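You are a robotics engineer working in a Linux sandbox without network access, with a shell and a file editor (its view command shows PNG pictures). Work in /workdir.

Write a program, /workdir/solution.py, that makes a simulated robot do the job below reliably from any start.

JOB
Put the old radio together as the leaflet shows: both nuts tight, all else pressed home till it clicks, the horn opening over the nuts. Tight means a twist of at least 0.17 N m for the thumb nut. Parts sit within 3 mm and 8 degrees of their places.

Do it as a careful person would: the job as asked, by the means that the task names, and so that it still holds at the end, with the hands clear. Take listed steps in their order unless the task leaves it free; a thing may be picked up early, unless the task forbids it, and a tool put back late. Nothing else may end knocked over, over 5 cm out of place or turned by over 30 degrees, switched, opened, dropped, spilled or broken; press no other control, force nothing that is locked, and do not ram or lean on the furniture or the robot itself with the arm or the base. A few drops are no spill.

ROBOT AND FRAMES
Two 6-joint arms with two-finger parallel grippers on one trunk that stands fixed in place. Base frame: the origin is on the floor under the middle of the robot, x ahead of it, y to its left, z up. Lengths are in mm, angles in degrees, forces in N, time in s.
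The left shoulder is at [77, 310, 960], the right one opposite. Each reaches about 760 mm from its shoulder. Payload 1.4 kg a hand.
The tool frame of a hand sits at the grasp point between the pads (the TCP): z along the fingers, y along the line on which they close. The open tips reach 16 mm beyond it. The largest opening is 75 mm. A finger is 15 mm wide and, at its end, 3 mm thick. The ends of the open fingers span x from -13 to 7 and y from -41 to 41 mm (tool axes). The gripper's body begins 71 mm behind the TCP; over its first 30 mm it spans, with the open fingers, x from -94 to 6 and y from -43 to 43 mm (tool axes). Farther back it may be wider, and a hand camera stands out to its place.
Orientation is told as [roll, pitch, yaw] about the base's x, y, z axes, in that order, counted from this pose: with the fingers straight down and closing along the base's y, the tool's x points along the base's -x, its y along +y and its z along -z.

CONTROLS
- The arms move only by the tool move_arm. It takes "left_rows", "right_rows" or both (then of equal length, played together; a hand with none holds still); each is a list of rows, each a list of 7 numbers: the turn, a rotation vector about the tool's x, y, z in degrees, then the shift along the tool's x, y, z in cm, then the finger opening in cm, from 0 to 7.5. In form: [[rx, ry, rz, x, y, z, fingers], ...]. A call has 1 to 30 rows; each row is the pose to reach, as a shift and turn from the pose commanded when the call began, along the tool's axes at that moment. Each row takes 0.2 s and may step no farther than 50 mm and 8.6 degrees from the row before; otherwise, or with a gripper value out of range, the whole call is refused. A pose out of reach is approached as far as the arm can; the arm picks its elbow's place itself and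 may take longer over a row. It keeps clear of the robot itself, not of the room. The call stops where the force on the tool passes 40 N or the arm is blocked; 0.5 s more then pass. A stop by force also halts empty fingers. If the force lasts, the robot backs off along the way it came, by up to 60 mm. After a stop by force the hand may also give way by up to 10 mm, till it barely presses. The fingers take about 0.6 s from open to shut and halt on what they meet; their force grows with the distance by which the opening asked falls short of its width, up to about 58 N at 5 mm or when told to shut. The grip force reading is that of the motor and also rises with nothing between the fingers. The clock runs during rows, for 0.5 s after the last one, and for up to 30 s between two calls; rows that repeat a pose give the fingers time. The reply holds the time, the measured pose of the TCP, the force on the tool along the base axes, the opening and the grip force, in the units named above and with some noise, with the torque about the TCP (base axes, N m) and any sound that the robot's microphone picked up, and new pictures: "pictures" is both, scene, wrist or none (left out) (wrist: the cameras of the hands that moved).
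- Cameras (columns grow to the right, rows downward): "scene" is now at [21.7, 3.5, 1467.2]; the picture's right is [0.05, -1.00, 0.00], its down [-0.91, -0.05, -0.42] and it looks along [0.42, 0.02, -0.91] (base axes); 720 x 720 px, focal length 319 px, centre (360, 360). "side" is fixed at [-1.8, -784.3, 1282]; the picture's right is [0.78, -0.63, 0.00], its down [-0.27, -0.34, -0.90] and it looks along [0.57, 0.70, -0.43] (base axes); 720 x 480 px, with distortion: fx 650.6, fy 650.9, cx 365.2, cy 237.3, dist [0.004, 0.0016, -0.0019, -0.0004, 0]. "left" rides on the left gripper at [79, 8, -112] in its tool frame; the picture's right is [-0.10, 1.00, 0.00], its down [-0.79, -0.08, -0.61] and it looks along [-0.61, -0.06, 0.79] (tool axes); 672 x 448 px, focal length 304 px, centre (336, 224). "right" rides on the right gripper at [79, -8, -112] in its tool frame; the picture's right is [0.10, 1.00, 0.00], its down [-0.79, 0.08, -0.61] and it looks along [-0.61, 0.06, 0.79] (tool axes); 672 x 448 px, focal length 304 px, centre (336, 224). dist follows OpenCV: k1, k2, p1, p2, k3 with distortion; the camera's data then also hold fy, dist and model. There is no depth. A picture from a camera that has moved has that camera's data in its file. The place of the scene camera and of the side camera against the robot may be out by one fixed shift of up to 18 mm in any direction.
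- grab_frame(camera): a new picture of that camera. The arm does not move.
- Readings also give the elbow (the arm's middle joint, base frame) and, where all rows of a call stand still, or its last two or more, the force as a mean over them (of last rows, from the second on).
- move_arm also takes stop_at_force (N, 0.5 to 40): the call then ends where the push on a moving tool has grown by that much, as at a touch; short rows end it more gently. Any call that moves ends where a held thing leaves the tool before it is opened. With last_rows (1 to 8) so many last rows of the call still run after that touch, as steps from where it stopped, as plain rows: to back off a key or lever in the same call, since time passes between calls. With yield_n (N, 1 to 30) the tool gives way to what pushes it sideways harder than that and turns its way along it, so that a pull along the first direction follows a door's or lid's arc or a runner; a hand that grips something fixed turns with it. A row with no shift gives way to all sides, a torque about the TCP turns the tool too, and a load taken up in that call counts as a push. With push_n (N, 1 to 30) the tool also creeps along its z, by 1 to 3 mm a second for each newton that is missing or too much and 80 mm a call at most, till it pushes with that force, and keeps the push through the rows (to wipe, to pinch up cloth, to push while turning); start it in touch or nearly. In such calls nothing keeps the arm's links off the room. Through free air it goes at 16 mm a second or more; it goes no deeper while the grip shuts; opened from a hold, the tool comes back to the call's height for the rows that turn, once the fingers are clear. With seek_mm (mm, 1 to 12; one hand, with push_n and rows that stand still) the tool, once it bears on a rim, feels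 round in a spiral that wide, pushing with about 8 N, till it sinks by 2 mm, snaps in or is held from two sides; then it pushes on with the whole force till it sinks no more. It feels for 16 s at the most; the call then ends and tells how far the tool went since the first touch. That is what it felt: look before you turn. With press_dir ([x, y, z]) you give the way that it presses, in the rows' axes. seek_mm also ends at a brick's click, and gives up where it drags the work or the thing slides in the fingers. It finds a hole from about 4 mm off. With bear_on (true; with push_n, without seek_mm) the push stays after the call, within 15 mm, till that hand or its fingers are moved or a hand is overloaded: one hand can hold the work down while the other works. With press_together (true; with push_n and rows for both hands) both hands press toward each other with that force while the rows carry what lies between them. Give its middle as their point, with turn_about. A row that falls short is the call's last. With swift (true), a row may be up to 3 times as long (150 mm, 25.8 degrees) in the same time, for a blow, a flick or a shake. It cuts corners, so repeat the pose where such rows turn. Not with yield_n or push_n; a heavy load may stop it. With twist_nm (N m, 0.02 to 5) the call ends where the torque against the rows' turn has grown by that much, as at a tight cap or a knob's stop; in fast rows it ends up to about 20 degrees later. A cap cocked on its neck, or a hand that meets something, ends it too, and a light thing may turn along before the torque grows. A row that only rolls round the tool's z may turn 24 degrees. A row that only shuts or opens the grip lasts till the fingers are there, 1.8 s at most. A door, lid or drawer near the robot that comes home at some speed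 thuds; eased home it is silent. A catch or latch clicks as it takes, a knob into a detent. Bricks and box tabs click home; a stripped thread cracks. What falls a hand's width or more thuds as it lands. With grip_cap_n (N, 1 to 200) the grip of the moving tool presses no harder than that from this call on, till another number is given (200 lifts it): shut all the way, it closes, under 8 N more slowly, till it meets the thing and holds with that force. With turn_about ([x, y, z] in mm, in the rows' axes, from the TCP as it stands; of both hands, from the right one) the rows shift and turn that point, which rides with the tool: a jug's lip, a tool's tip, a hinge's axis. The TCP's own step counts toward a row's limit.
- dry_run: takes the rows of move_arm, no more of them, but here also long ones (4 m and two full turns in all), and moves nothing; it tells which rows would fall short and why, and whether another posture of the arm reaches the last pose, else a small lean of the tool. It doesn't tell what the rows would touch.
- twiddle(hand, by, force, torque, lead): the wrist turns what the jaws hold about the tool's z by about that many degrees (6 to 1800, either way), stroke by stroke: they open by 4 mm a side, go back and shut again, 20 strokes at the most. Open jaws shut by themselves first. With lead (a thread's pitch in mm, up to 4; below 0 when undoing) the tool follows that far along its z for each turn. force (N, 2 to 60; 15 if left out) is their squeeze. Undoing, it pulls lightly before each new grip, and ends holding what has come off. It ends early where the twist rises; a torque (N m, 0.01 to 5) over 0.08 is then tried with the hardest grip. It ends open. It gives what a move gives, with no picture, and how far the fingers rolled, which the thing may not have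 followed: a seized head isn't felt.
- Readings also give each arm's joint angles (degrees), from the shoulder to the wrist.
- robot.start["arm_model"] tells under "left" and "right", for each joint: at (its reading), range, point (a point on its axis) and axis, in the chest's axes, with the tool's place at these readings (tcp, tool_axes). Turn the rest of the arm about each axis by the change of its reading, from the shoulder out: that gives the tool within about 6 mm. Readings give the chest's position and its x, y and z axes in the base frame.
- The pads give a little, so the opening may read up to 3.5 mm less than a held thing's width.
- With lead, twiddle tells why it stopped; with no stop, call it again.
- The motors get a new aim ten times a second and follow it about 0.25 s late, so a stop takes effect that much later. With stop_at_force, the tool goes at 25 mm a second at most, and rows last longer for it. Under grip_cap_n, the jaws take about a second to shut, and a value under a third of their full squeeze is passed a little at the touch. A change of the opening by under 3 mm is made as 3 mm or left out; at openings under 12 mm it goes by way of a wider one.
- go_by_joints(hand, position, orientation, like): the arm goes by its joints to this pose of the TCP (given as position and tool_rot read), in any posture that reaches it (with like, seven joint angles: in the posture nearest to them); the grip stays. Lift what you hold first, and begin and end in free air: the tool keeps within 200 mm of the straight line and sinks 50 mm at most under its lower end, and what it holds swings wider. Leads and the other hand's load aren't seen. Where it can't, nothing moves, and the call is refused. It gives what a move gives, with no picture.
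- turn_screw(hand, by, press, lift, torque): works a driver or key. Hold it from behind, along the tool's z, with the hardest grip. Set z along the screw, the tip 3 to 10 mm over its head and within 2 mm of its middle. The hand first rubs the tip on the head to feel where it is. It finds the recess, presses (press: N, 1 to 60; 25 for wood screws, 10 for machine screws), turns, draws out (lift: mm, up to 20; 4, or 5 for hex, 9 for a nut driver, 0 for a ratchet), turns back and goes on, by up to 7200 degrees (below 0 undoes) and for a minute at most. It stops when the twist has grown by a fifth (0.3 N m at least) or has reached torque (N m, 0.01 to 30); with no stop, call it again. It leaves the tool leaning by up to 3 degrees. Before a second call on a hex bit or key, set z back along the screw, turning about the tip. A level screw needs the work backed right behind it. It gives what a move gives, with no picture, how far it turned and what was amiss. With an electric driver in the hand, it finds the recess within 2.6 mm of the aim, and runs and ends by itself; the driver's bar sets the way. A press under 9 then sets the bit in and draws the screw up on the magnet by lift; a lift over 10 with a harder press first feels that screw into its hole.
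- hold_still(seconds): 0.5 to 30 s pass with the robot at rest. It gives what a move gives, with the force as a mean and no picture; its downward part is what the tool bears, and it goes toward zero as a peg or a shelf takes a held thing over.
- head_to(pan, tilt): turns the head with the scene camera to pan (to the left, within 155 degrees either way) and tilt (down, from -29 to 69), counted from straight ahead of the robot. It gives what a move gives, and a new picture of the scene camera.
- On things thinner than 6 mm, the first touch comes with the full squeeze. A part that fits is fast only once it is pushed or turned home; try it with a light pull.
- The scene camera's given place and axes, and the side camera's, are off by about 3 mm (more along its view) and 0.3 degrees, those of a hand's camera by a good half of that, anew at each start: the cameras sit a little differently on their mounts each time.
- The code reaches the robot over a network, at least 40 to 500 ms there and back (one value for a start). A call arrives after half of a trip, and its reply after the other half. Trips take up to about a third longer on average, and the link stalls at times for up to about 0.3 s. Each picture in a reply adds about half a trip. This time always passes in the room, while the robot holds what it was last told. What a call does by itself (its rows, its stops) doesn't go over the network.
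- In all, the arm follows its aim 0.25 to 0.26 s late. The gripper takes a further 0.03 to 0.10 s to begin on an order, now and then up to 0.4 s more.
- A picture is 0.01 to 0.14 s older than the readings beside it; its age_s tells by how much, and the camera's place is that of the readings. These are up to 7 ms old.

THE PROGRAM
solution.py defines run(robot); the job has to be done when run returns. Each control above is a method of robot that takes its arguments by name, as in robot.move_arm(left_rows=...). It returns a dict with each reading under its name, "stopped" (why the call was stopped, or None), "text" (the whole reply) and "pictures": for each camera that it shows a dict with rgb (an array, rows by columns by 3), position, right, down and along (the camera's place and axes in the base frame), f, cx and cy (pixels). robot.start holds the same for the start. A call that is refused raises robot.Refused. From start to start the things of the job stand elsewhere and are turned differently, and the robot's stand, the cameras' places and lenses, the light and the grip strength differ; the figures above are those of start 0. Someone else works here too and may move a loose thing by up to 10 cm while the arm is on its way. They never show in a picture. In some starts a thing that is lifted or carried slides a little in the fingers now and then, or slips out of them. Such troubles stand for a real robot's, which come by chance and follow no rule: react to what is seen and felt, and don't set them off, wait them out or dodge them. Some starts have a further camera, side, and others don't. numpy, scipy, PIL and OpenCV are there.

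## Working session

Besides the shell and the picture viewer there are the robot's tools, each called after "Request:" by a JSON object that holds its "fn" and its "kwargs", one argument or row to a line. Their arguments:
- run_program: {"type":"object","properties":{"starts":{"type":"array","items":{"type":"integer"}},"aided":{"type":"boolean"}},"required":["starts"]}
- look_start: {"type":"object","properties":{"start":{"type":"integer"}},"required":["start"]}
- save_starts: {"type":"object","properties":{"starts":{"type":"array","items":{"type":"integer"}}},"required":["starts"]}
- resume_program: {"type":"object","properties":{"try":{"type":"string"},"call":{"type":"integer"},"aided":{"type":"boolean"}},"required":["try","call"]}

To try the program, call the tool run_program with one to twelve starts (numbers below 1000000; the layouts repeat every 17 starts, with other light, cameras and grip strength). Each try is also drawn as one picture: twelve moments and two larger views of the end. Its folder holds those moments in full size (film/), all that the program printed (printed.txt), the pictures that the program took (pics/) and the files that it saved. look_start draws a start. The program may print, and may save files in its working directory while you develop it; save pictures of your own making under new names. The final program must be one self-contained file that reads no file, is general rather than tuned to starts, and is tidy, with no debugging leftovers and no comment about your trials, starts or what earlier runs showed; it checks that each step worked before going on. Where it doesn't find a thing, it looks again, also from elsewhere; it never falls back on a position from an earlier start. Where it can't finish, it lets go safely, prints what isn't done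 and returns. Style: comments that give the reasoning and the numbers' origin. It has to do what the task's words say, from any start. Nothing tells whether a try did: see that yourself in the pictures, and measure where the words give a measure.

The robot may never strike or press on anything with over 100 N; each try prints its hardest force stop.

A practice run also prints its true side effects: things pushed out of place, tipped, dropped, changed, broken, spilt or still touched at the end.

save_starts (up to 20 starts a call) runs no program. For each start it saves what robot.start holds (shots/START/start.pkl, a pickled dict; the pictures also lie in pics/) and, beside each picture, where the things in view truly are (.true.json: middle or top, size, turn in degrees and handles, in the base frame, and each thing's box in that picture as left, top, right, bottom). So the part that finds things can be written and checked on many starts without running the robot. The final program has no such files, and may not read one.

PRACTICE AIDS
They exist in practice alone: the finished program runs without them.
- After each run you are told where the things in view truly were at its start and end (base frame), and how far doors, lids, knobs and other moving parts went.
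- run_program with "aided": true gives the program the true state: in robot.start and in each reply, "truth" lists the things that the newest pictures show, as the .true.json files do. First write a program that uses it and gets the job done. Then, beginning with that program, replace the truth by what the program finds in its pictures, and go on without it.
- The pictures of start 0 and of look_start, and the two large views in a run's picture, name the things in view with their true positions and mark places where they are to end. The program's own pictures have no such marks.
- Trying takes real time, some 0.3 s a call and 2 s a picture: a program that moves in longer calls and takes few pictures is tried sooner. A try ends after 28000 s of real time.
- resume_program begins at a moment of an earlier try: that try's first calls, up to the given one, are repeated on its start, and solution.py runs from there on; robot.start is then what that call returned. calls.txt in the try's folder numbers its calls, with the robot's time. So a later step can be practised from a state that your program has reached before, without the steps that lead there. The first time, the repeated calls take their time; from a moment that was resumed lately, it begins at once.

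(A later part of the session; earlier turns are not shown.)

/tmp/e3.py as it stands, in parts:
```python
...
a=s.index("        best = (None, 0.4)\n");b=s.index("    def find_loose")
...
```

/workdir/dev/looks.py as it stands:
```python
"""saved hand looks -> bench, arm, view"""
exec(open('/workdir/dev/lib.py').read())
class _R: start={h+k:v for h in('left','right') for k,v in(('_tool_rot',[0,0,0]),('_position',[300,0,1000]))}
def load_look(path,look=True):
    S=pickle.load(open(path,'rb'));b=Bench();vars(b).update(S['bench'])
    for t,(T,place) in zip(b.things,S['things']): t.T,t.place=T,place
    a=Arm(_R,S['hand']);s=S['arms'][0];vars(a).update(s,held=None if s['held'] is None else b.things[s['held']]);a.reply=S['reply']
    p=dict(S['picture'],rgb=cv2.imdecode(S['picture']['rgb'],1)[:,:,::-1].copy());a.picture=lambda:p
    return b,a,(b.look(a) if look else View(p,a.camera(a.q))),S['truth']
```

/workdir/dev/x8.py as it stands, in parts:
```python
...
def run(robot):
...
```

```bash
cd /workdir && sed -n '/STEP 9/,/STEP 10/p' runs/018_start11/log.txt | cut -c1-210 | head -150
```

```text
 115.3 STEP 9 green coil
 127.3 survey #16 cabinet [588.8  63.5 811.8] [ 0.   0.  -0.3] []
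 133.6    look 36
 133.9    loose #17 0.76 0.86 300.14 [455.7 230.8 755.6] z [-0.49, -0.87, -0.03]
 134.2    loose #18 0.89 0.63 337.94 [474.5 351.9 746.9] z [-0.0, -0.01, 1.0]
 134.6    loose #19 0.72 0.91 258.21 [521.6 218.2 757.2] z [-0.95, 0.32, -0.01]
 134.8    loose #20 0.32 0.90 280.27 [462.8 183.5 756.7] z [0.19, 0.98, -0.03]
 135.0    loose #21 0.19 0.71 114.25 [470.8 181.6 760.5] z [-0.18, 0.95, 0.25]
 135.1    loose #22 0.83 0.92 295.37 [522.8 222.1 758.6] z [-0.97, 0.22, 0.06]
 135.9 PLAN green coil L grip 300 at [-11.4 -19.   52. ] z [0.87, 0.09, -0.49] cost 9.2 take 5.1 put 4.1 final
 140.6    look 38
 140.9    loose #23 0.29 0.88 193.55 [529.  209.8 758.9] z [-0.94, 0.34, 0.01]
 140.9   take green coil [-10.7  -2.4   3.5] [1.4 0.9 0.8]
 143.2   at grip green coil [-2.7  2.1 -0.6] [-0.2 -0.5  0.1]
 144.7   at grip green coil [-2.   0.4  0.8] [-0.3 -0.5  0.3]
 146.0   gripped left gap 14.5 green coil 14
 149.6    look 43
 149.8    held #24 0.31 82.88 [529.1 207.4 798.4] z [-0.94, 0.35, 0.01]
 149.9    held #25 0.37 106.56 [531.3 205.9 786.9] z [-0.9, 0.29, 0.33]
 159.7    look 45
 159.9    held #26 0.28 100.20 [547.4 206.  821.5] z [0.05, -0.02, 1.0]
 160.0    held #27 0.27 85.63 [544.1 185.2 824.3] z [0.14, 0.41, 0.9]
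 160.1    socket #28 0.89 [588.7  64.3 811.1] z [0.02, 0.0, 1.0]
 160.1   line up left gap 13.8 [-1.5 -0.3  7.1] [-1.7  1.1  0.2] [-0.9  0.1 -0.4] [-0.9 -0.1 -0.1]
 165.7    look 47
 165.9    held #29 0.28 107.86 [547.  204.4 814. ] z [-0.02, 0.01, 1.0]
 166.0    held #30 0.26 104.51 [549.3 207.6 807.5] z [0.02, 0.09, 1.0]
 166.1    socket #31 0.90 [588.1  61.6 811.8] z [0.01, 0.0, 1.0]
 166.1   line up left gap 13.8 [-2.3 -0.7 -1. ] [ 1.8 -0.6  0.4] [1.6 0.3 0.2] [-0.7 -0.2 -0.5]
 166.1   lined up: tilt 61 eye [-53.   73.5 186.1] gap 13.8
 166.1 STATE lined9 call 47
 170.5     dip [0. 0.] -> [ 0.7  0.2 -8.3] turn [-0.3  0.5 -0.2] F [-1.1, -0.8, 1.4] T [0.01, 0.03, 0.0] lag [-0.  -0.7  1.9 -1.9  0.2 -0.6] 
 172.9     light [0. 0.] -> [ -0.1   4.1 -18.3] turn [ 2.   0.4 -0.2] F [-3.1, -0.5, 0.0] T [-0.05, 0.01, -0.01] lag [-0.  -0.1  0.5 -0.4  0.6 -0.2] 
 174.1    look 50
 174.9    socket #32 0.83 [587.8  62.1 811.4] z [0.02, 0.0, 1.0]
 174.9   seen [  0.2   3.5 -18.1]
 177.3     push (6,) -> [ -2.6   7.5 -15.5] turn [ 4.3  1.  -0.5] F [3.3, 0.6, 0.3] T [0.05, -0.05, -0.01] lag [ 0.  -0.1  0.6 -0.4  0.9  0. ] 
 178.9     push (11,) -> [ -2.9   9.1 -17.6] turn [ 4.7  1.  -0.6] F [0.5, 0.3, 5.1] T [-0.1, -0.14, -0.02] lag [-0.1  0.   1.  -1.   4.9 -0.5] 
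 180.3     push (16,) -> [ -3.4  10.  -19.4] turn [ 5.4  1.3 -0.7] F [-3.7, -2.9, 10.4] T [-0.15, -0.25, 0.0] lag [ 0.   0.3  1.4 -1.6  8.5 -0.6] 
 182.3     push (21,) -> [ -3.9   9.9 -20.6] turn [ 5.7  1.6 -0.6] F [-1.2, -1.8, 14.5] T [-0.31, -0.34, -0.03] lag [ 0.1  0.7  1.3 -1.6 12.7 -0.4] 
 184.3     push (26,) -> [ -4.1  10.9 -22.1] turn [ 6.1  1.7 -0.5] F [-0.9, -2.2, 19.8] T [-0.31, -0.46, -0.01] lag [ 0.1  1.1  1.2 -1.7 16.7 -0.5] 
 185.9     push (31,) -> [ -5.5  11.4 -23.8] turn [ 6.6  2.3 -0.7] F [0.0, -1.4, 24.0] T [-0.44, -0.47, 0.08] lag [ 0.1  1.2  1.9 -2.8 20.6 -0.7] 
 187.8   call 57 STOPPED stopped in row 4 (left hand): the arm was blocked; the commanded pose is now the measured one
 191.5     push (0,) -> [ -2.7   6.7 -14.3] turn [ 3.8  0.7 -0.5] F [0.6, -0.1, 0.1] T [-0.01, 0.06, 0.03] lag [ 0.  -0.3 -0.1  0.4 -3.9  0.1] 
 191.5   SETBACK it did not click
 199.4    look 62
 199.6    held #33 0.25 106.70 [532.7 197.2 816.2] z [-0.94, 0.34, -0.01]
 199.8    held #34 0.22 111.04 [535.9 198.4 810.6] z [-0.95, 0.26, 0.17]
 201.5   call 63 STOPPED stopped in row 3 (left hand): the force on the tool passed its limit at 50 N (the readings are from after the stop); the commanded pose is now the measured one
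 201.5   laid left gap 13.3 [ -11.5 -101.8   98.8] [-7.   0.9 -0.5] [0. 0. 0. 0. 0. 0.]
 211.5 survey #35 cabinet [588.8  63.5 811.8] [ 0.   0.  -0.3] []
 216.8    look 69
 217.1    loose #36 0.78 0.81 339.81 [456.7 223.9 754.3] z [-0.57, -0.82, -0.02]
 217.3    loose #37 0.92 0.88 182.55 [399.8 154.9 759.8] z [0.8, -0.59, 0.1]
 217.6    loose #38 0.31 0.84 120.97 [523.6 151.7 756.5] z [-0.5, 0.87, -0.02]
 217.9    loose #39 0.31 0.97 137.76 [499.9 248.8 756.3] z [-0.03, -1.0, -0.02]
 218.0    loose #40 0.41 0.92 161.75 [490.3 242.9 760.2] z [-0.08, -0.96, 0.25]
 218.1    loose #41 0.38 0.96 149.46 [495.5 251.3 744.4] z [-0.06, -0.98, 0.18]
 219.1 PLAN blue coil L grip 188 at [12.2 -0.  51.1] z [-0.98, 0.0, -0.17] cost 15.1 take 2.1 put 2.0 spare
 223.1    look 71
 223.4    loose #42 0.90 0.88 344.86 [459.5 226.4 753.7] z [-0.57, -0.82, -0.02]
 223.4   take blue coil [-3.5 -0.9  1.3] [-0.1 -0.   0. ]
 224.9   at grip blue coil [-1.5 -0.4  0. ] [ 0.3 -0.1  0.2]
 226.0   gripped left gap 49.7 blue coil 51
 229.2    look 75
 229.3    held #43 0.86 326.61 [462.9 226.  788.3] z [-0.58, -0.82, -0.02]
 238.0    look 77
 238.1    held #44 0.86 329.21 [519.4 534.8 794.2] z [-0.77, 0.64, -0.03]
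 240.6   laid left gap 49.7 [-3.8  1.4 -0.2] [ 0.   0.2 -0.1] [-0.   0.2  0.3 -0.4  0.1  0.1]
 246.0    look 82
 246.4    loose #45 0.90 0.74 442.28 [474.8 352.1 746.6] z [-0.01, -0.02, 1.0]
 246.7    loose #46 0.94 0.90 312.04 [399.8 156.2 759. ] z [0.8, -0.59, 0.1]
 246.9    loose #47 0.33 0.94 127.71 [500.  248.5 755.8] z [-0.05, -1.0, -0.02]
 247.1    loose #48 0.30 0.95 128.37 [499.7 248.2 756.2] z [-0.04, -1.0, -0.02]
 247.3    loose #49 0.39 0.83 147.50 [483.2 244.6 760.4] z [0.02, -0.97, 0.25]
 247.4    loose #50 0.33 0.98 138.89 [498.8 247.3 750.4] z [-0.04, -1.0, 0.07]
 248.3 PLAN gold valve L grip 9 at [-4.  0. 49.] z [1.0, -0.0, 0.0] cost 15.6 take 1.9 put 2.3 spare
 252.6    look 84
 252.9    loose #51 0.91 0.88 282.04 [400.9 154.9 757.3] z [0.8, -0.59, 0.1]
 252.9   take gold valve [-1.5 -0.5  1.7] [-0.  -0.1  0.2]
 254.4   at grip gold valve [-3.1  0.7 -0.1] [-0.2 -0.6  0.1]
 256.0   at grip gold valve [ 1.3 -1.   1.7] [ 0.1 -0.   0.1]
 257.9   gripped left gap 31.5 gold valve 33.00
 261.2    look 89
 261.4    held #52 0.83 169.27 [400.5 154.6 790.5] z [0.81, -0.58, 0.11]
 270.1    look 91
 270.3    held #53 0.87 242.31 [553.1 441.2 794.8] z [-0.52, 0.85, 0.1]
 273.1   laid left gap 31.5 [ 0.6 -7.5  1.7] [-0.4 -0.1  0. ] [ 0.1  0.3 -0.1 -0.2  0.2  0.2]
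 277.9    look 96
 278.2    loose #54 0.82 0.33 19.74 [474.3 350.8 746.2] z [-0.01, -0.02, 1.0]
 278.4    loose #55 0.31 0.98 146.61 [500.1 247.2 755.6] z [-0.04, -1.0, -0.02]
 278.6    loose #56 0.28 0.97 145.13 [498.6 247.4 756.2] z [-0.02, -1.0, -0.02]
 278.7    loose #57 0.33 0.95 153.08 [490.3 242.8 759.9] z [-0.04, -0.97, 0.25]
 278.8    loose #58 0.34 0.93 150.97 [489.8 248.  761. ] z [0.09, -1.0, 0.0]
 279.5 PLAN red valve L grip 23 at [ 3.1 -0.  51.6] z [-0.77, 0.0, -0.64] cost 11.4 take 2.0 put 1.9 spare
 284.2    look 98
 284.5    loose #59 0.86 0.91 237.10 [427.5 320.7 758.4] z [-0.96, 0.26, 0.09]
 284.5   take red valve [0.7 1.8 2.2] [ 0.5 -0.2  0.8]
 286.0   at grip red valve [ 1.6 -2.2  0.3] [ 0.   0.  -0.3]
 287.0   at grip red valve [ 0.2  1.  -0.7] [0.1 0.1 0.3]
 287.9   gripped left gap 31.7 red valve 33.00
 290.5    look 103
 290.6    held #60 0.67 100.00 [427.7 320.9 795.1] z [-0.97, 0.25, 0.07]
 290.7    held #61 0.47 114.82 [432.3 318.4 777.7] z [-0.94, 0.26, 0.24]
 296.7    look 105
 296.8    held #62 0.88 157.73 [570.  519.6 781.2] z [0.01, 0.0, 1.0]
 298.9   laid left gap 31.7 [-0.3  6.8 -4.7] [0.6 0.  0.2] [ 0.   0.5 -0.5  0.  -0.4  0.4]
 303.5    look 110
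 303.8    loose #63 0.96 0.16 127.36 [473.9 352.6 746.1] z [-0.01, -0.01, 1.0]
 304.0    loose #64 0.26 0.95 130.60 [498.  248.  755.7] z [-0.0, -1.0, -0.02]
 304.1    loose #65 0.25 0.96 124.26 [499.1 247.9 756.5] z [-0.02, -1.0, -0.02]
 304.3    loose #66 0.32 0.93 135.35 [489.9 244.3 759.5] z [-0.05, -0.97, 0.26]
 304.4    loose #67 0.31 0.95 51.37 [491.3 246.5 743.5] z [0.04, -0.99, 0.13]
 305.0 PLAN silver valve L grip 59 at [ 9. -0. 75.] z [-1.0, 0.0, -0.0] cost 21.5 take 6.0 put 3.9 spare
 311.1    look 113
 311.3    loose #68 0.68 0.78 102.08 [617.8 360.5 757.7] z [0.29, -0.95, 0.1]
 311.3   take silver valve [-3.8 -3.7  3. ] [ 0.1  0.1 -1.1]
 312.8   at grip silver valve [-0.3 -1.6  0.9] [0.5 0.  0.1]
 313.9   gripped left gap 20.7 silver valve 21.60
 316.8    look 117
 317.0    held #69 0.26 13.38 [618.5 358.1 790.9] z [0.29, -0.95, 0.11]
 317.0    held #70 0.61 40.91 [617.2 369.9 792.7] z [0.27, -0.96, 0.04]
 317.0   slid [  2.1  -3.1 -10.6] [-2.2 -3.4  0.5]
 325.1    look 119
 325.3    held #71 0.53 53.62 [462.5  21.1 792.7] z [-0.94, -0.34, 0.04]
 325.3    held #72 0.48 52.02 [471.   24.3 780.3] z [-0.93, -0.33, 0.17]
 328.2   laid left gap 20.5 [ 2.2  0.4 -1.5] [-0.  -0.1 -0.4] [ 0.1  0.   0.8 -0.5 -0.3 -0.4]
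 333.3    look 124
 333.5    loose #73 0.93 0.31 122.51 [472.9 351.4 746.1] z [-0.01, -0.01, 1.0]
 333.7    loose #74 0.40 0.98 151.94 [497.  248.5 755.6] z [0.01, -1.0, -0.02]
 333.9    loose #75 0.40 0.98 150.59 [498.4 248.3 756.4] z [-0.02, -1.0, -0.02]
 334.0    loose #76 0.38 0.96 167.56 [489.2 243.6 760. ] z [-0.03, -0.97, 0.25]
 334.2    loose #77 0.26 0.97 163.42 [494.5 250.4 745.8] z [-0.05, -1.0, 0.05]
 347.3 survey #78 cabinet [588.8  63.5 811.8] [ 0.   0.  -0.3] []
 347.3   SETBACK no hand can take it as it lies
 355.1 survey #79 cabinet [588.8  63.5 811.8] [ 0.   0.  -0.3] []
 359.8    look 129
 360.1    loose #80 0.35 0.76 112.88 [518.4 147.9 756.5] z [-0.38, 0.92, -0.02]
 360.3    loose #81 0.29 0.81 118.32 [524.3 239.6 756.3] z [-0.5, -0.87, -0.02]
 360.4    loose #82 0.43 0.96 177.40 [489.6 242.7 759.9] z [-0.05, -0.97, 0.25]
 360.5    loose #83 0.40 0.98 158.54 [488.9 241.8 752.4] z [-0.05, -0.94, 0.33]
 361.2 PLAN green coil R grip 123 at [-6.2  6.7 59. ] z [0.64, -0.49, -0.59] cost 11.9 take 9.5 put 2.5 final
 369.1    look 132
 369.3    loose #84 0.39 0.89 298.30 [492.8 245.2 761.7] z [-0.0, -0.97, 0.25]
 369.3   take green coil [-4.5  2.8  4. ] [-1.6  2.  -1.5]
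 371.7   at grip green coil [ 2.3 -7.7  1.8] [ 0.3 -0.6 -0.2]
 373.5   at grip green coil [-1.8 -1.9 -0.1] [ 1.1 -0.2 -0.3]
 374.9   gripped right gap 50.1 green coil 51
 378.2    look 137
 378.4    held #85 0.50 176.19 [495.  245.3 791. ] z [-0.0, -0.97, 0.25]
```

```bash
cd /workdir && cat dev/lib.py dev/mont.py dev/par.py dev/t26.py; ls runs/018_start11/o | sed -n 14,45p; ls runs; du -sh runs; df -h . | tail -1
```

```text
import sys,glob,pickle,time,os
sys.path.insert(0,'/workdir/dev')
def TRACE(*a): pass
for _f in sorted(glob.glob('/workdir/src/[a-y]_*.py')): exec(compile(open(_f).read(),_f,'exec'))
np.set_printoptions(precision=2,suppress=True,linewidth=170)
def loadlog(d):
    L=pickle.load(open(d+'/log.pkl','rb'))
    for e in L:
        for c,p in e['pics'].items(): p['path']=d+'/'+p['file']
    return L
def withrgb(p): return dict(p,rgb=cv2.imread(p['path'])[:,:,::-1].copy())
def tile(ims,cols,out='/workdir/v/a.png'):
    H=max(i.shape[0] for i in ims);W=max(i.shape[1] for i in ims)
    ims=[cv2.copyMakeBorder(np.ascontiguousarray(i),0,H-i.shape[0],0,W-i.shape[1],0) for i in ims]
    while len(ims)%cols: ims.append(ims[0]*0)
    cv2.imwrite(out,np.vstack([np.hstack(ims[i:i+cols]) for i in range(0,len(ims),cols)])[:,:,::-1])
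def overlay(view,items,pad=12,size=(400,300),flip=False,rgb=None):
    im=np.clip(view.rgb,0,255).astype(np.uint8) if rgb is None else rgb
    im=im.copy();im[view.free==0]=im[view.free==0]*.75+(0,0,30)
    U=[view.project(carry(T,s.edges(carry(inv(T),view.eye))[0]))[0] for s,T in items];uv=np.vstack(U)
    lo=np.clip(uv.min(0)-pad,0,np.array(im.shape[1::-1])-20).astype(int);hi=np.maximum(uv.max(0)+pad,lo+20).astype(int);im=im[lo[1]:hi[1],lo[0]:hi[0]]
    k=min(size[0]/im.shape[1],size[1]/im.shape[0]);im=cv2.resize(im,None,fx=k,fy=k,interpolation=cv2.INTER_CUBIC)
    for a in np.round((uv-lo+.5)*k-.5).astype(int):
        if 0<=a[0]<im.shape[1] and 0<=a[1]<im.shape[0]: im[a[1]:a[1]+1+(k>3),a[0]:a[0]+1+(k>3)]=(0,255,255)
    return im[::-1,::-1] if flip else im
def scenes():
    for d in sorted(glob.glob('/workdir/runs/00[467]_*')):
        L=loadlog(d)
        if len(L)>3: yield d,withrgb(L[3]['pics']['scene']),L[0]['truth']
KINDS=PARTS+[HOLDER]
def truth_poses(truth):
    """cabinet pose and the part poses (in the order of KINDS) from a full truth list"""
    c=truth[0];cab=shift(np.array(c['centre'])+[0,0,25])@turn(Z,c['yaw']+90);out=[]
    assert len(truth)==14
    for k,t in zip(KINDS,truth[1:]):
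        n=t['name'];y=t['yaw'];tilt=t['tilt']
        R={'brass link':turn(Z,y),'radio valve':turn(Z,y+90)@turn(X,-tilt),'tuning coil':turn(Z,y)@turn(Y,tilt),'speaker horn':turn(Z,y-90)@turn(Y,tilt),'coil holder':turn(Z,y+90)}.get(n,pose())
        out.append(shift(t['centre'])@R@shift(-k.shape.middle))
    return cab,out
import sys,cv2,numpy as np
# usage: mont.py out cols scale rot180 crop(x0,y0,x1,y1|-) files...
out,cols,sc,rot,crop=sys.argv[1],int(sys.argv[2]),float(sys.argv[3]),int(sys.argv[4]),sys.argv[5]
ims=[]
for f in sys.argv[6:]:
    im=cv2.imread(f)
    if crop!='-':
        x0,y0,x1,y1=map(int,crop.split(','));im=im[y0:y1,x0:x1]
    if rot: im=im[::-1,::-1]
    im=cv2.resize(im,None,fx=sc,fy=sc,interpolation=cv2.INTER_CUBIC if sc>1 else cv2.INTER_AREA)
    cv2.putText(im,f.split('/')[-1][:-4],(3,12),0,0.45,(0,255,255),1)
    ims.append(im)
H=max(i.shape[0] for i in ims);W=max(i.shape[1] for i in ims)
ims=[cv2.copyMakeBorder(i,0,H-i.shape[0],0,W-i.shape[1],0) for i in ims]
while len(ims)%cols: ims.append(ims[0]*0)
cv2.imwrite(out,np.vstack([np.hstack(ims[i:i+cols]) for i in range(0,len(ims),cols)]))
import multiprocessing as _mp
def pmap(f,L):
    with _mp.get_context('fork').Pool(2) as p: return p.map(f,L,1)
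import os;os.environ['OMP_NUM_THREADS']='1';os.environ['OPENBLAS_NUM_THREADS']='1'
exec(open('/workdir/dev/looks.py').read());from par import pmap
import re
jobs=[]
for s in (0,3,5,8):
    d='runs/016_start%d'%s;step=look=None;seen=set()
    for l in open(d+'/log.txt'):
        w=l.split()
        if 'STEP' in l: step=int(w[2])
        if re.search(r' look \d+',l): look=int(w[2])
        if ' socket #' in l and look not in seen and step<11:
            seen.add(look);jobs.append((d,step,look,float(w[3])))
def one(j):
    d,step,look,f0=j
    b,a,v,_=load_look('%s/looks/%04d.pkl'%(d,look))
    at=SEATS[step][:3,3]
    if a.held: b.find_held(v,a)
    clear=b.without(v,a,CABINET,b.cabinet);frame=b.cabinet@shift(at)
    def fit(T,w=(3, 3, 2, 2, 1.5, 1, 1, 0.8)):
        T,found,W=clear.fit(CABINET,T,T@shift(at),(0.4,0.4,1,3,3,2),w);return found,T
    t0=time.time()
    R=[fit(b.cabinet)]
    R.append(max([fit(shift(o)@b.cabinet) for o in grid(*[(-2.5,2.5)]*3)],key=lambda f:f[0]))
    t1=time.time()
    R.append(fit(clear.hunt(CABINET,b.cabinet,frame,np.array((0.5,0.5,0.7,3,3,2)))[0],(2,1.5,1,1,0.8)))
    best=max(R,key=lambda f:f[0]);R.append(fit(best[1],(1.5,1,1,0.8)))
    print(d[-6:],step,look,carry(best[1],at)-carry(b.cabinet,at),*['| %s f %.2f'%(carry(T,at)-carry(best[1],at),f) for f,T in R],'%.1f'%(t1-t0),flush=True)
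np.set_printoptions(precision=1)
pmap(one,[j for k,j in enumerate(jobs) if j[3]<0.72 or k%12==0])
0014_calibration.jpg
0015_calibration.jpg
0016_survey.jpg
0017_loose.jpg
0018_loose.jpg
0019_loose.jpg
0020_loose.jpg
0021_loose.jpg
0022_loose.jpg
0023_loose.jpg
0024_held.jpg
0025_held.jpg
0026_held.jpg
0027_held.jpg
0028_socket.jpg
0029_held.jpg
0030_held.jpg
0031_socket.jpg
0032_socket.jpg
0033_held.jpg
0034_held.jpg
0035_survey.jpg
0036_loose.jpg
0037_loose.jpg
0038_loose.jpg
0039_loose.jpg
0040_loose.jpg
0041_loose.jpg
0042_loose.jpg
0043_held.jpg
0044_held.jpg
0045_loose.jpg
002_start16
003_start16
004_start10
004_start13
004_start15
005_start10
006_start17
006_start18
006_start19
006_start20
006_start21
006_start22
006_start23
006_start24
006_start25
007_start25
007_start26
007_start28
007_start29
007_start31
007_start33
008_start5
008_start8
009_start5
009_start8
010_start5
010_start8
011_start8
012_start0
012_start3
012_start5
012_start8
013_start3
014_start0
015_start0
015_start3
015_start5
015_start8
016_start0
016_start3
016_start5
016_start8
017_start3
018_start0
018_start11
018_start15
018_start9
1.8G	runs
/dev/vda        252G  3.6G   78G   5% /
```

```bash
cd /workdir && python dev/mont.py v/a.png 4 0.85 0 - $(for n in 19 20 22 23 24 26 29 38 40 47 82 84; do ls runs/018_start11/o/00${n}_*; done)
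```

```text
(no output)
```

View /workdir/v/a.png

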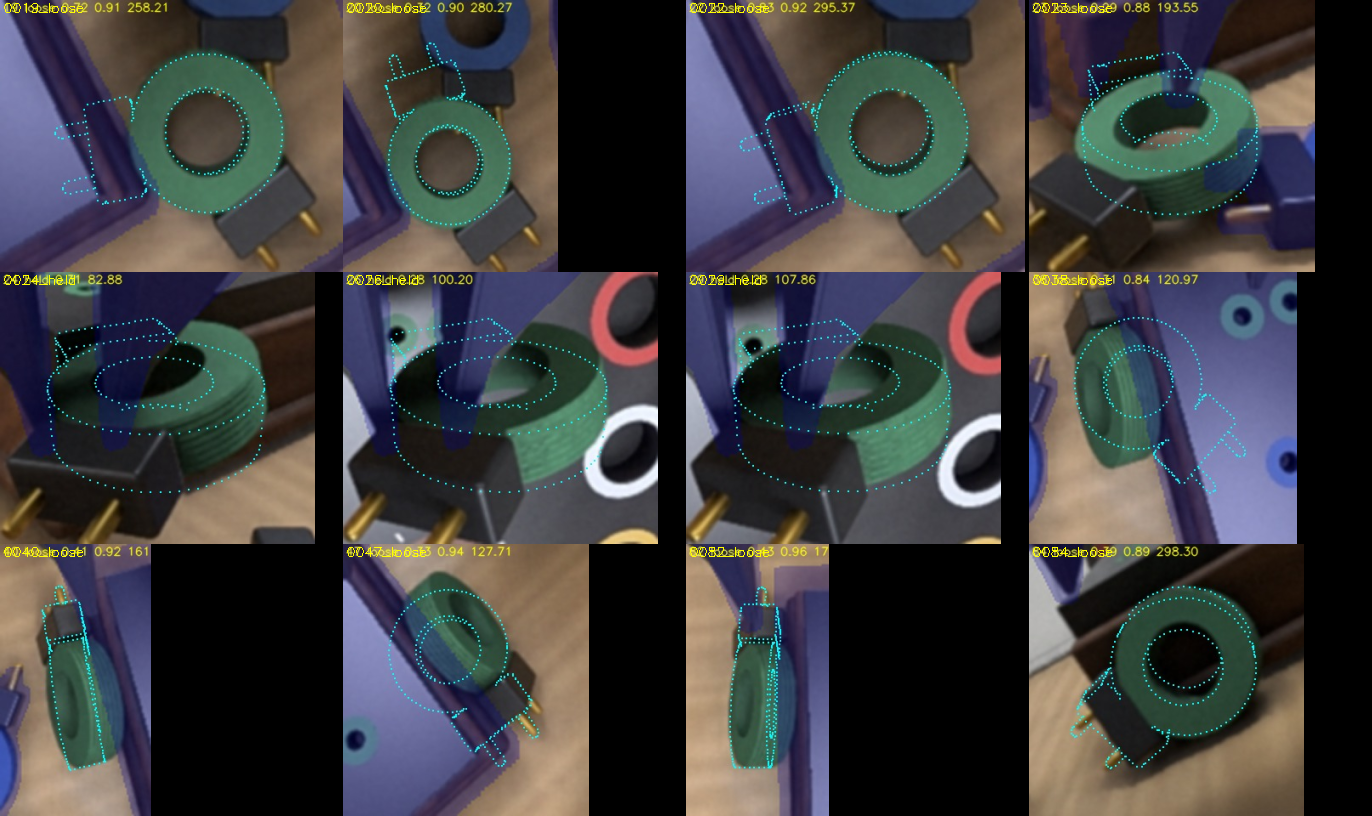

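```bash
cd /workdir && cat > dev/t29.py <<'EOF'
import re,glob,collections
import numpy as np
S=collections.defaultdict(list);H=collections.defaultdict(list);I=collections.defaultdict(list)
for d in sorted(glob.glob('runs/01[68]_*')):
    L=open(d+'/log.txt').read().split('\n');kind=None
    for i,l in enumerate(L):
        w=l.split()
        if len(w)<2: continue
        if w[1]=='PLAN':
            kind=' '.join(w[2:w.index('grip')-1])
            j=i+1
            while j<len(L) and ' loose ' not in L[j] and 'PLAN' not in L[j]: j+=1
            if j<len(L) and ' loose ' in L[j]:
                v=L[j].split();S[kind].append('%s/%s%s'%(v[3][1:],v[4][1:],'' if ' take ' in L[j+1] else '!'))
        if w[1]=='held' and ' look ' in L[i-1]: H[kind].append(w[3][1:])
for k in S: print(k,'\n  second',*S[k],'\n  held',*H[k])
EOF
python dev/t29.py; sed -n '/STEP 10/,$p' runs/018_start15/log.txt | grep -v 'look \|survey' | cut -c1-170 | head -70
```

```text
link 
  second .67/.85 .63/.83 .83/.83 .79/.89 .36/.73 
  held .84 .82 .84 .69 .78 .75 .88 .87 .86 .80 .88 .84
thumb nut 
  second .00/.01! .96/.00 .99/.97 .99/.96 .97/.97 .99/.95 .99/.94 .96/.95 .88/.99 .96/.97 
  held .00 .95 .95 .95 .89 .71 .80 .87 .90 .83 .83 .89 .89 .87 .86 .90 .90 .87 .85 .91 .71 .73 .77 .93 .95 .98 .95 .00
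brown knob 
  second .68/.97 .90/.93 .80/.99 .79/.97 
  held .60 .68 .62 .75 .68 .66 .72 .73 .68 .57 .62 .65 .64
cream knob 
  second .72/.81 .66/.78 .74/.78 .80/.74 
  held .65 .71 .59 .60 .69 .72 .60 .61 .78 .67 .67 .69 .35 .59 .64
red valve 
  second .94/.95 .93/.93 .96/.90 .89/.90 .88/.93 .97/.94 .86/.91 
  held .89 .89 .85 .84 .86 .85 .85 .86 .83 .85 .92 .76 .75 .82 .78 .75 .72 .66 .72 .74 .71 .72 .64 .91 .86 .70 .67 .88
silver valve 
  second .63/.92 .68/.83 .56/.90 .69/.68 .69/.73 .63/.95 .68/.85 .59/.86 .63/.92 .70/.86 .45/.85 .46/.71 .55/.88 .68/.77 .68/.78 
  held .52 .56 .53 .49 .70 .55 .57 .50 .57 .60 .63 .72 .62 .61 .64 .69 .55 .54 .51 .59 .56 .61 .61 .54 .47 .65 .66 .68 .60 .75 .65 .58 .54 .69 .65 .65 .58 .62 .67 .61 .31 .53 .53 .54 .26 .53
gold valve 
  second .94/.92 .92/.88 .84/.80 .93/.84 .95/.86 .89/.82 .91/.88 
  held .87 .89 .90 .85 .85 .84 .69 .75 .71 .71 .60 .79 .77 .75 .89 .92 .91 .81 .91 .82 .83 .80 .83 .83 .87 .86 .84 .83 .87
blue coil 
  second .88/.87 .92/.93 .80/.91 .91/.86 .76/.76 .89/.89 .77/.71 .90/.88 .87/.88 .03/.00! .93/.88 .87/.89 .79/.89 .80/.86 
  held .91 .88 .86 .94 .87 .73 .33 .46 .85 .76 .67 .82 .45 .30 .28 .29 .85 .83 .81 .58 .25 .36 .46 .35 .39 .47 .86 .86 .70 .47 .87 .81 .74 .39 .43 .39 .22 .78 .83 .60 .27
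horn 
  second .91/.82 .37/.62! .36/.58! .41/.86 .63/.66 .58/.41! .71/.44 .56/.76 .61/.51 .51/.81 .67/.46 .70/.55 .63/.53 .70/.84 .69/.46 .59/.77 .63/.62 .76/.57 .90/.85 .61/.30! .62/.33! .63/.24! .53/.27! .62/.40 .73/.21! .85/.33 .46/.65 .75/.33 .77/.36 
  held .93 .92 .39 .87 .16 .48 .46 .51 .25 .33 .23 .19 .22 .29 .24 .28 .38 .58 .22 .29 .60 .69 .55 .13 .23 .57 .46 .27 .95 .94 .46 .68 .59 .31 .62 .28 .19
green coil 
  second .90/.94 .92/.93 .88/.93 .87/.94 .82/.91 .92/.93 .29/.88 .39/.89 .78/.92 .94/.94 .88/.91 
  held .93 .90 .83 .93 .86 .84 .89 .84 .86 .83 .83 .85 .93 .87 .86 .84 .41 .77 .78 .84 .85 .80 .31 .28 .28 .25 .50 .85 .82 .82 .78 .84 .75 .87 .89 .88 .84 .86 .75
 216.6 STEP 10 blue coil
 229.2    loose #50 0.79 0.80 336.80 [590.8 268.6 753.1] z [0.57, 0.82, -0.03]
 230.1 PLAN blue coil L grip 257 at [-11.4  16.9  59.6] z [0.87, -0.32, 0.38] cost 23.7 take 5.3 put 5.6 spare
 236.1    loose #51 0.03 0.00 -183.77 [593.  268.6 754.6] z [0.57, 0.82, -0.03]
 236.1   SETBACK it is not where it was
 248.7    loose #53 0.76 0.84 154.08 [566.5 394.4 758.1] z [0.64, 0.77, 0.1]
 248.9    loose #54 0.68 0.83 97.67 [528.7 476.1 757.7] z [0.14, -0.98, 0.12]
 249.0    loose #55 0.40 0.78 89.42 [528.2 474.  760.2] z [0.26, -0.96, 0.09]
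 249.1    loose #56 0.32 0.88 32.29 [545.9 412.  748. ] z [0.01, -0.0, 1.0]
 249.2    loose #57 0.75 0.84 69.30 [527.1 480.6 751.4] z [0.15, -0.98, 0.08]
 249.4    loose #58 0.81 0.84 327.39 [545.5 312.1 754.5] z [0.6, 0.8, -0.01]
 250.3 PLAN blue coil L grip 222 at [12.   0.7 49.1] z [-1.0, 0.0, 0.0] cost 17.3 take 2.5 put 2.0 spare
 258.2    loose #59 0.93 0.88 402.29 [545.9 311.  753.2] z [0.6, 0.8, -0.01]
 258.2   take blue coil [-1.   0.7  1.1] [-0.1  0.2 -0. ]
 259.6   at grip blue coil [ 0.3  1.7 -0.5] [-0.2 -0.  -0.2]
 260.7   gripped left gap 48.5 blue coil 51
 263.4    held #60 0.87 340.36 [547.3 312.  787.9] z [0.59, 0.81, 0.0]
 268.9    held #61 0.81 316.32 [439.  533.2 791.6] z [-0.77, 0.63, -0.03]
 271.0   laid left gap 48.5 [-3.1  5.9 -2.8] [ 0.3  0.1 -0.2] [ 0.1  0.2  0.3 -0.3 -0.1  0.1]
 275.4    loose #62 0.58 0.84 128.13 [443.4 465.5 759.8] z [0.29, 0.95, 0.1]
 275.5    loose #63 0.58 0.83 125.65 [443.5 465.4 759.7] z [0.29, 0.95, 0.1]
 275.6    loose #64 0.33 0.88 31.01 [444.2 526.4 747.7] z [0.0, 0.0, 1.0]
 275.7    loose #65 0.57 0.85 133.57 [444.3 463.9 754.8] z [0.29, 0.95, 0.1]
 275.9    loose #66 0.83 0.87 380.34 [438.2 536.8 756.3] z [-0.76, 0.65, -0.02]
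 276.1 PLAN blue coil L grip 174 at [-9.4  0.  58.7] z [0.87, -0.0, -0.5] cost 5.7 take 2.1 put 3.6 final
 281.3    loose #67 0.87 0.89 349.36 [437.8 534.9 754.6] z [-0.77, 0.64, -0.01]
 281.3   take blue coil [0.2 2.3 1.7] [ 0.3 -0.3 -0.5]
 282.5   at grip blue coil [0.  1.  3.9] [-0.2 -0.2 -0.2]
 283.4   at grip blue coil [-1.   0.3  2.4] [ 0.1  0.1 -0.1]
 284.6   gripped left gap 49.8 blue coil 51
 287.1    held #68 0.74 332.54 [446.5 530.9 787. ] z [-0.77, 0.64, -0.01]
 287.2    held #69 0.78 330.89 [446.4 530.6 787.2] z [-0.76, 0.65, -0.02]
 296.1    held #70 0.39 95.19 [490.1 143.7 819.8] z [-0.01, 0.0, 1.0]
 296.2    held #71 0.55 115.35 [490.6 142.3 819.5] z [-0.02, 0.05, 1.0]
 296.2   slid [ 4.1  1.2 -2.3] [ 1.4 -3.5  1.6]
 296.9    socket #72 0.86 [535.1  53.8 811.4] z [0.0, -0.0, 1.0]
 296.9   line up left gap 49.8 [ 3.8 -3.1  4.9] [ 1.1 -2.8  1.8] [ 3.1 -1.2 -0.2] [-0.2  0.  -0.3]
 301.0    held #73 0.43 43.92 [496.1 148.5 815.1] z [0.01, -0.0, 1.0]
 301.1    held #74 0.44 44.73 [496.  149.1 815.1] z [0.01, -0.02, 1.0]
 301.7    socket #75 0.83 [534.8  53.9 811.3] z [0.0, -0.0, 1.0]
 301.7   line up left gap 49.8 [-2.3  2.5  0.5] [-0.2  0.2 -0.3] [ 3.  -1.3 -0.2] [-0.2  0.  -0.4]
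 305.3    held #76 0.39 37.05 [492.3 145.2 814.7] z [0.01, 0.0, 1.0]
 305.4    held #77 0.38 37.14 [491.8 146.  814.7] z [0.02, -0.03, 1.0]
 306.0    socket #78 0.82 [535.   53.6 811.9] z [0.0, 0.0, 1.0]
 306.0   line up left gap 49.8 [ 0.8 -1.5 -0.3] [-0.4 -0.  -1.3] [ 3.2 -1.1  0.2] [-0.1 -0.  -0.3]
 306.0   lined up: tilt 57 eye [ 11.8 148.8  69. ] gap 49.8
 306.0 STATE lined10 call 114
 310.0     dip [0. 0.] -> [-1.8 -2.3 -6.2] turn [-0.9  0.2  0.2] F [-0.7, 0.1, 2.2] T [-0.1, 0.06, 0.01] lag [-0.1  0.5 -0.4  0.1  1.1  0.2] 
 311.5     light [0. 0.] -> [ -1.5  -1.8 -12. ] turn [0.2 0.3 0.2] F [0.2, 0.1, 2.5] T [-0.1, 0.02, 0.03] lag [0.  0.  0.3 0.1 1.7 0.4] 
 313.3    socket #79 0.78 [535.2  55.  810.4] z [0.0, -0.0, 1.0]
 313.3   seen [ -1.5  -3.  -10.6]
 315.5     push (6,) -> [-0.1  1.8 -1.7] turn [0.5 0.3 0.2] F [-2.9, 0.0, 4.4] T [-0.09, 0.02, -0.02] lag [-0.   0.2  0.4  0.2  3.3  0.3] 
 317.1     push (11,) -> [-0.2  3.5 -3.2] turn [0.9 0.3 0.3] F [-4.0, -0.4, 9.1] T [-0.17, -0.01, -0.02] lag [-0.1  0.5  0.4  0.5  6.1  0.4] 
 318.6     push (16,) -> [-0.5  4.7 -3.9] turn [1.3 0.3 0.2] F [-3.3, -2.5, 12.8] T [-0.36, 0.06, 0.06] lag [-0.   0.7  0.7  0.5  8.9  0.2] 
 320.3     push (21,) -> [-0.8  6.1 -5.8] turn [1.7 0.4 0.3] F [3.9, -1.5, 18.2] T [-0.29, 0.51, -0.32] lag [-0.1  1.   0.7  1.  11.7  0.3] snap
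 324.5     push (0,) -> [ 0.3  3.2 -1.1] turn [0.7 0.1 0.1] F [-9.9, -1.9, -2.7] T [-0.06, -0.64, 0.54] lag [-0.1 -0.1  0.3 -0.4 -0.6 -0.1] snap
 328.9    socket #80 0.75 [535.2  57.2 811.1] z [-0.0, -0.0, 1.0]
 328.9    seated #81 0.23 [493.9 151.5 800.3] z [-0.01, -0.13, 0.99]
 328.9 FITTED blue coil rel [-2.1  0.3  0.6] [ 0.   7.3 -5.9] truth [([493.0, 152.0, 831.0], 89.0, 0)]
 328.9 STATE done10 call 126
 328.9 RESULT 10 True
 328.9 STEP 11 horn
 342.6    loose #83 0.78 0.95 93.19 [ 436.4 -349.6  747.8] z [0.0, 0.0, 1.0]
 342.8    loose #84 0.84 0.79 173.37 [ 586.  -388.6  747.7] z [0.01, 0.0, 1.0]
 343.0    loose #85 0.69 0.80 999.20 [ 421.5 -148.7  793.8] z [0.55, -0.83, -0.02]
 343.3    loose #86 0.71 0.80 1023.27 [ 421.5 -148.9  794.5] z [0.56, -0.83, -0.02]
 343.5    loose #87 0.11 0.57 122.75 [ 491.4 -255.   747.7] z [-0.0, -0.01, 1.0]
 343.9    loose #88 0.31 0.74 709.99 [ 421.8 -144.3  767.8] z [0.51, -0.83, 0.24]
 344.0    loose #89 0.18 0.58 341.18 [ 417.4 -144.8  767.4] z [0.63, -0.77, 0.07]
 344.5    loose #90 0.17 0.58 306.97 [ 421.7 -142.1  767. ] z [0.45, -0.89, 0.07]
```

```bash
cd /workdir && sed -n '/STEP 11/,$p' runs/018_start15/log.txt | grep -B2 'not where' | grep loose | cut -c1-100; python dev/mont.py v/a.png 4 0.85 0 - $(for n in 70 73 76 ; do ls runs/018_start15/o/00${n}_*; done) $(sed -n '/STEP 11/,$p' runs/018_start15/log.txt | grep -B2 'not where' | grep loose | awk '{printf "runs/018_start15/o/%04d_loose.jpg\n", substr($3,2)}') $(for s in 0 3 5 8; do sed -n '/STEP 10/,/STEP 11/p' runs/016_start$s/log.txt | grep ' held #' | awk -v s=$s '$4<0.34{printf "runs/016_start%d/o/%04d_held.jpg\n", s, substr($3,2)}' | head -2; done | head -4)
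```

```text
 385.6    loose #107 0.61 0.30 541.44 [ 576.4 -320.4  747. ] z [0.0, 0.01, 1.0]
 403.1    loose #111 0.62 0.33 521.08 [ 576.4 -320.9  746.3] z [0.0, 0.01, 1.0]
 429.8    loose #115 0.63 0.24 507.91 [ 576.3 -319.9  747.6] z [0.0, 0.0, 1.0]
 453.2    loose #119 0.53 0.27 489.81 [ 576.5 -320.9  746.4] z [0.0, 0.01, 1.0]
 518.7    loose #135 0.73 0.21 -303.50 [ 464.7 -199.1  746.4] z [-0.03, 0.0, 1.0]
```

View /workdir/v/a.png

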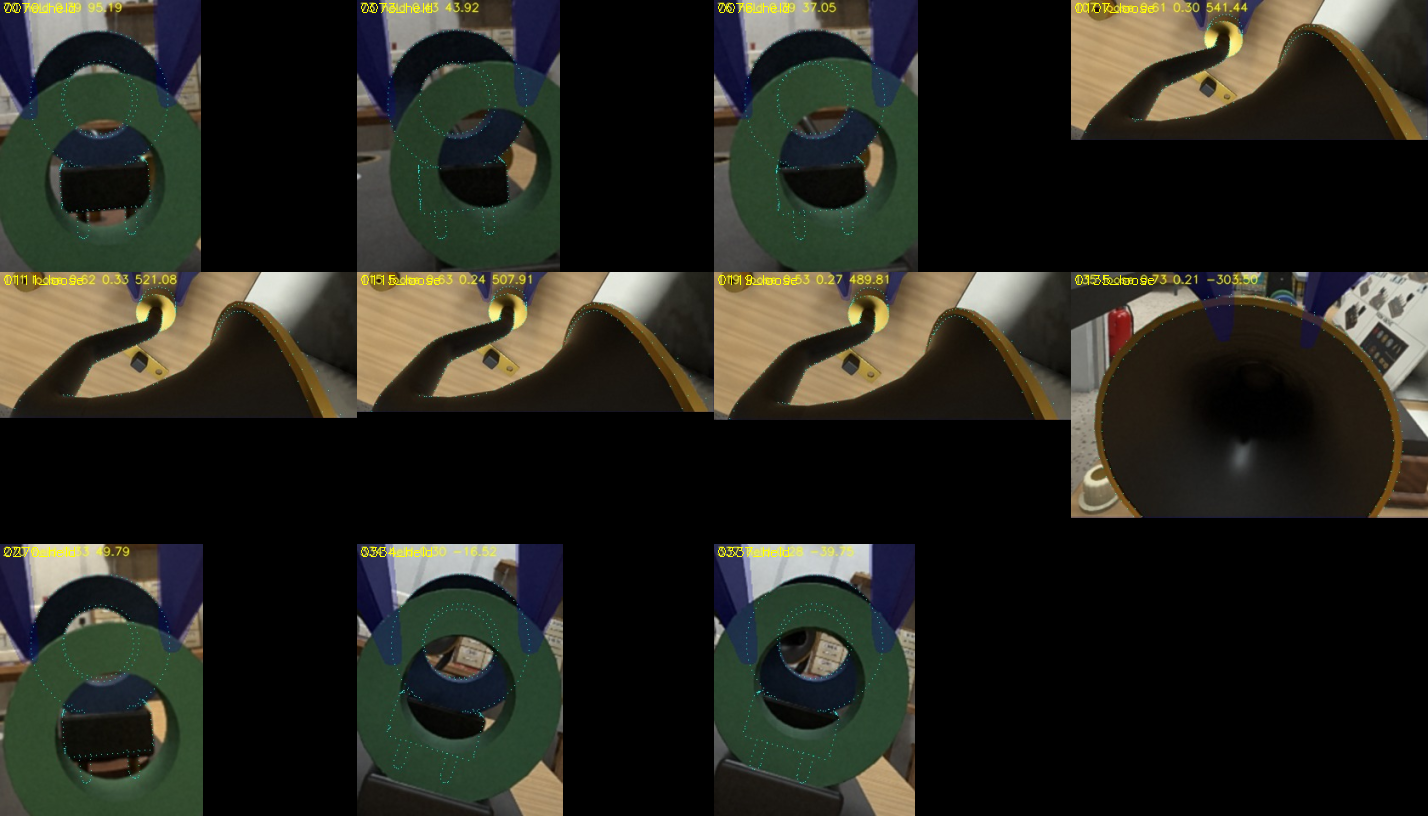

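```bash
cd /workdir && python - <<'EOF'
import glob,subprocess
F=[]
for d in sorted(glob.glob('runs/01[68]_*')):
    L=open(d+'/log.txt').read().split('\n')
    for i,l in enumerate(L):
        w=l.split()
        if len(w)>2 and w[1]=='PLAN':
            j=i+1
            while j<len(L) and ' loose ' not in L[j] and 'PLAN' not in L[j]: j+=1
            if j<len(L) and ' loose ' in L[j]:
                v=L[j].split()
                if 0.1<float(v[3])<0.52 and w[2]!='green': F.append('%s/o/%04d_loose.jpg'%(d,int(v[2][1:])));print(d,w[2],L[j-1],L[j][:90],L[j+1][:70])
subprocess.run(['python','dev/mont.py','v/a.png','4','0.85','0','-']+F)
EOF
```

```text
runs/016_start0 horn 2955.4    look 1131 2955.6    loose #293 0.37 0.62 298.92 [ 510.5 -248.6  792.2] z [-0.18, -0.98, 0.02] 2955.6   SETBACK it is not where it was
runs/016_start0 horn 2982.9    look 1138 2983.2    loose #301 0.36 0.58 309.81 [ 515.  -247.4  790.1] z [-0.2, -0.98, 0.03] 2983.2   SETBACK it is not where it was
runs/016_start0 horn 3009.3    look 1145 3009.5    loose #309 0.41 0.86 625.77 [ 506.9 -256.3  784.4] z [-0.17, -0.98, 0.05] 3009.5   take horn [-1.7 -2.1  3.3] [ 0.  -1.3  0.7]
runs/016_start5 silver 2700.8    look 1013 2701.0    loose #207 0.45 0.85 126.94 [537.2 283.8 757.2] z [-0.15, -0.99, 0.07] 2701.0   take silver valve [ 2.4 -1.5  2.8] [ 0.1  1.  -0.5]
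runs/016_start8 link  237.0    look 63  237.2    loose #46 0.36 0.73 83.51 [ 512.3 -394.1  757.9] z [-0.0, -0.0, 1.0]  237.2   take link [-8.4 -1.2 -0.8] [-0.8 -0.2 -2.4]
runs/016_start8 horn  382.8    look 103  383.0    loose #107 0.51 0.81 608.70 [ 492.1 -420.8  789.3] z [0.49, 0.87, 0.09]  383.0   take horn [-3.5  1.7 -3.2] [-1.9  1.3  3.9]
runs/016_start8 silver 1776.3    look 645 1776.5    loose #234 0.46 0.71 88.31 [ 405.4 -112.2  762.2] z [-0.37, 0.92, 0.11] 1776.5   take silver valve [-0.6 -1.2  1.7] [-0.6  0.2  0.7]
runs/018_start9 horn  401.4    look 157  401.6    loose #110 0.46 0.65 603.35 [ 588.5 -287.8  737. ] z [-0.03, 0.0, 1.0]  401.6   take horn [-5.  -7.   8.7] [-1.2  0.7 -1.1]
```

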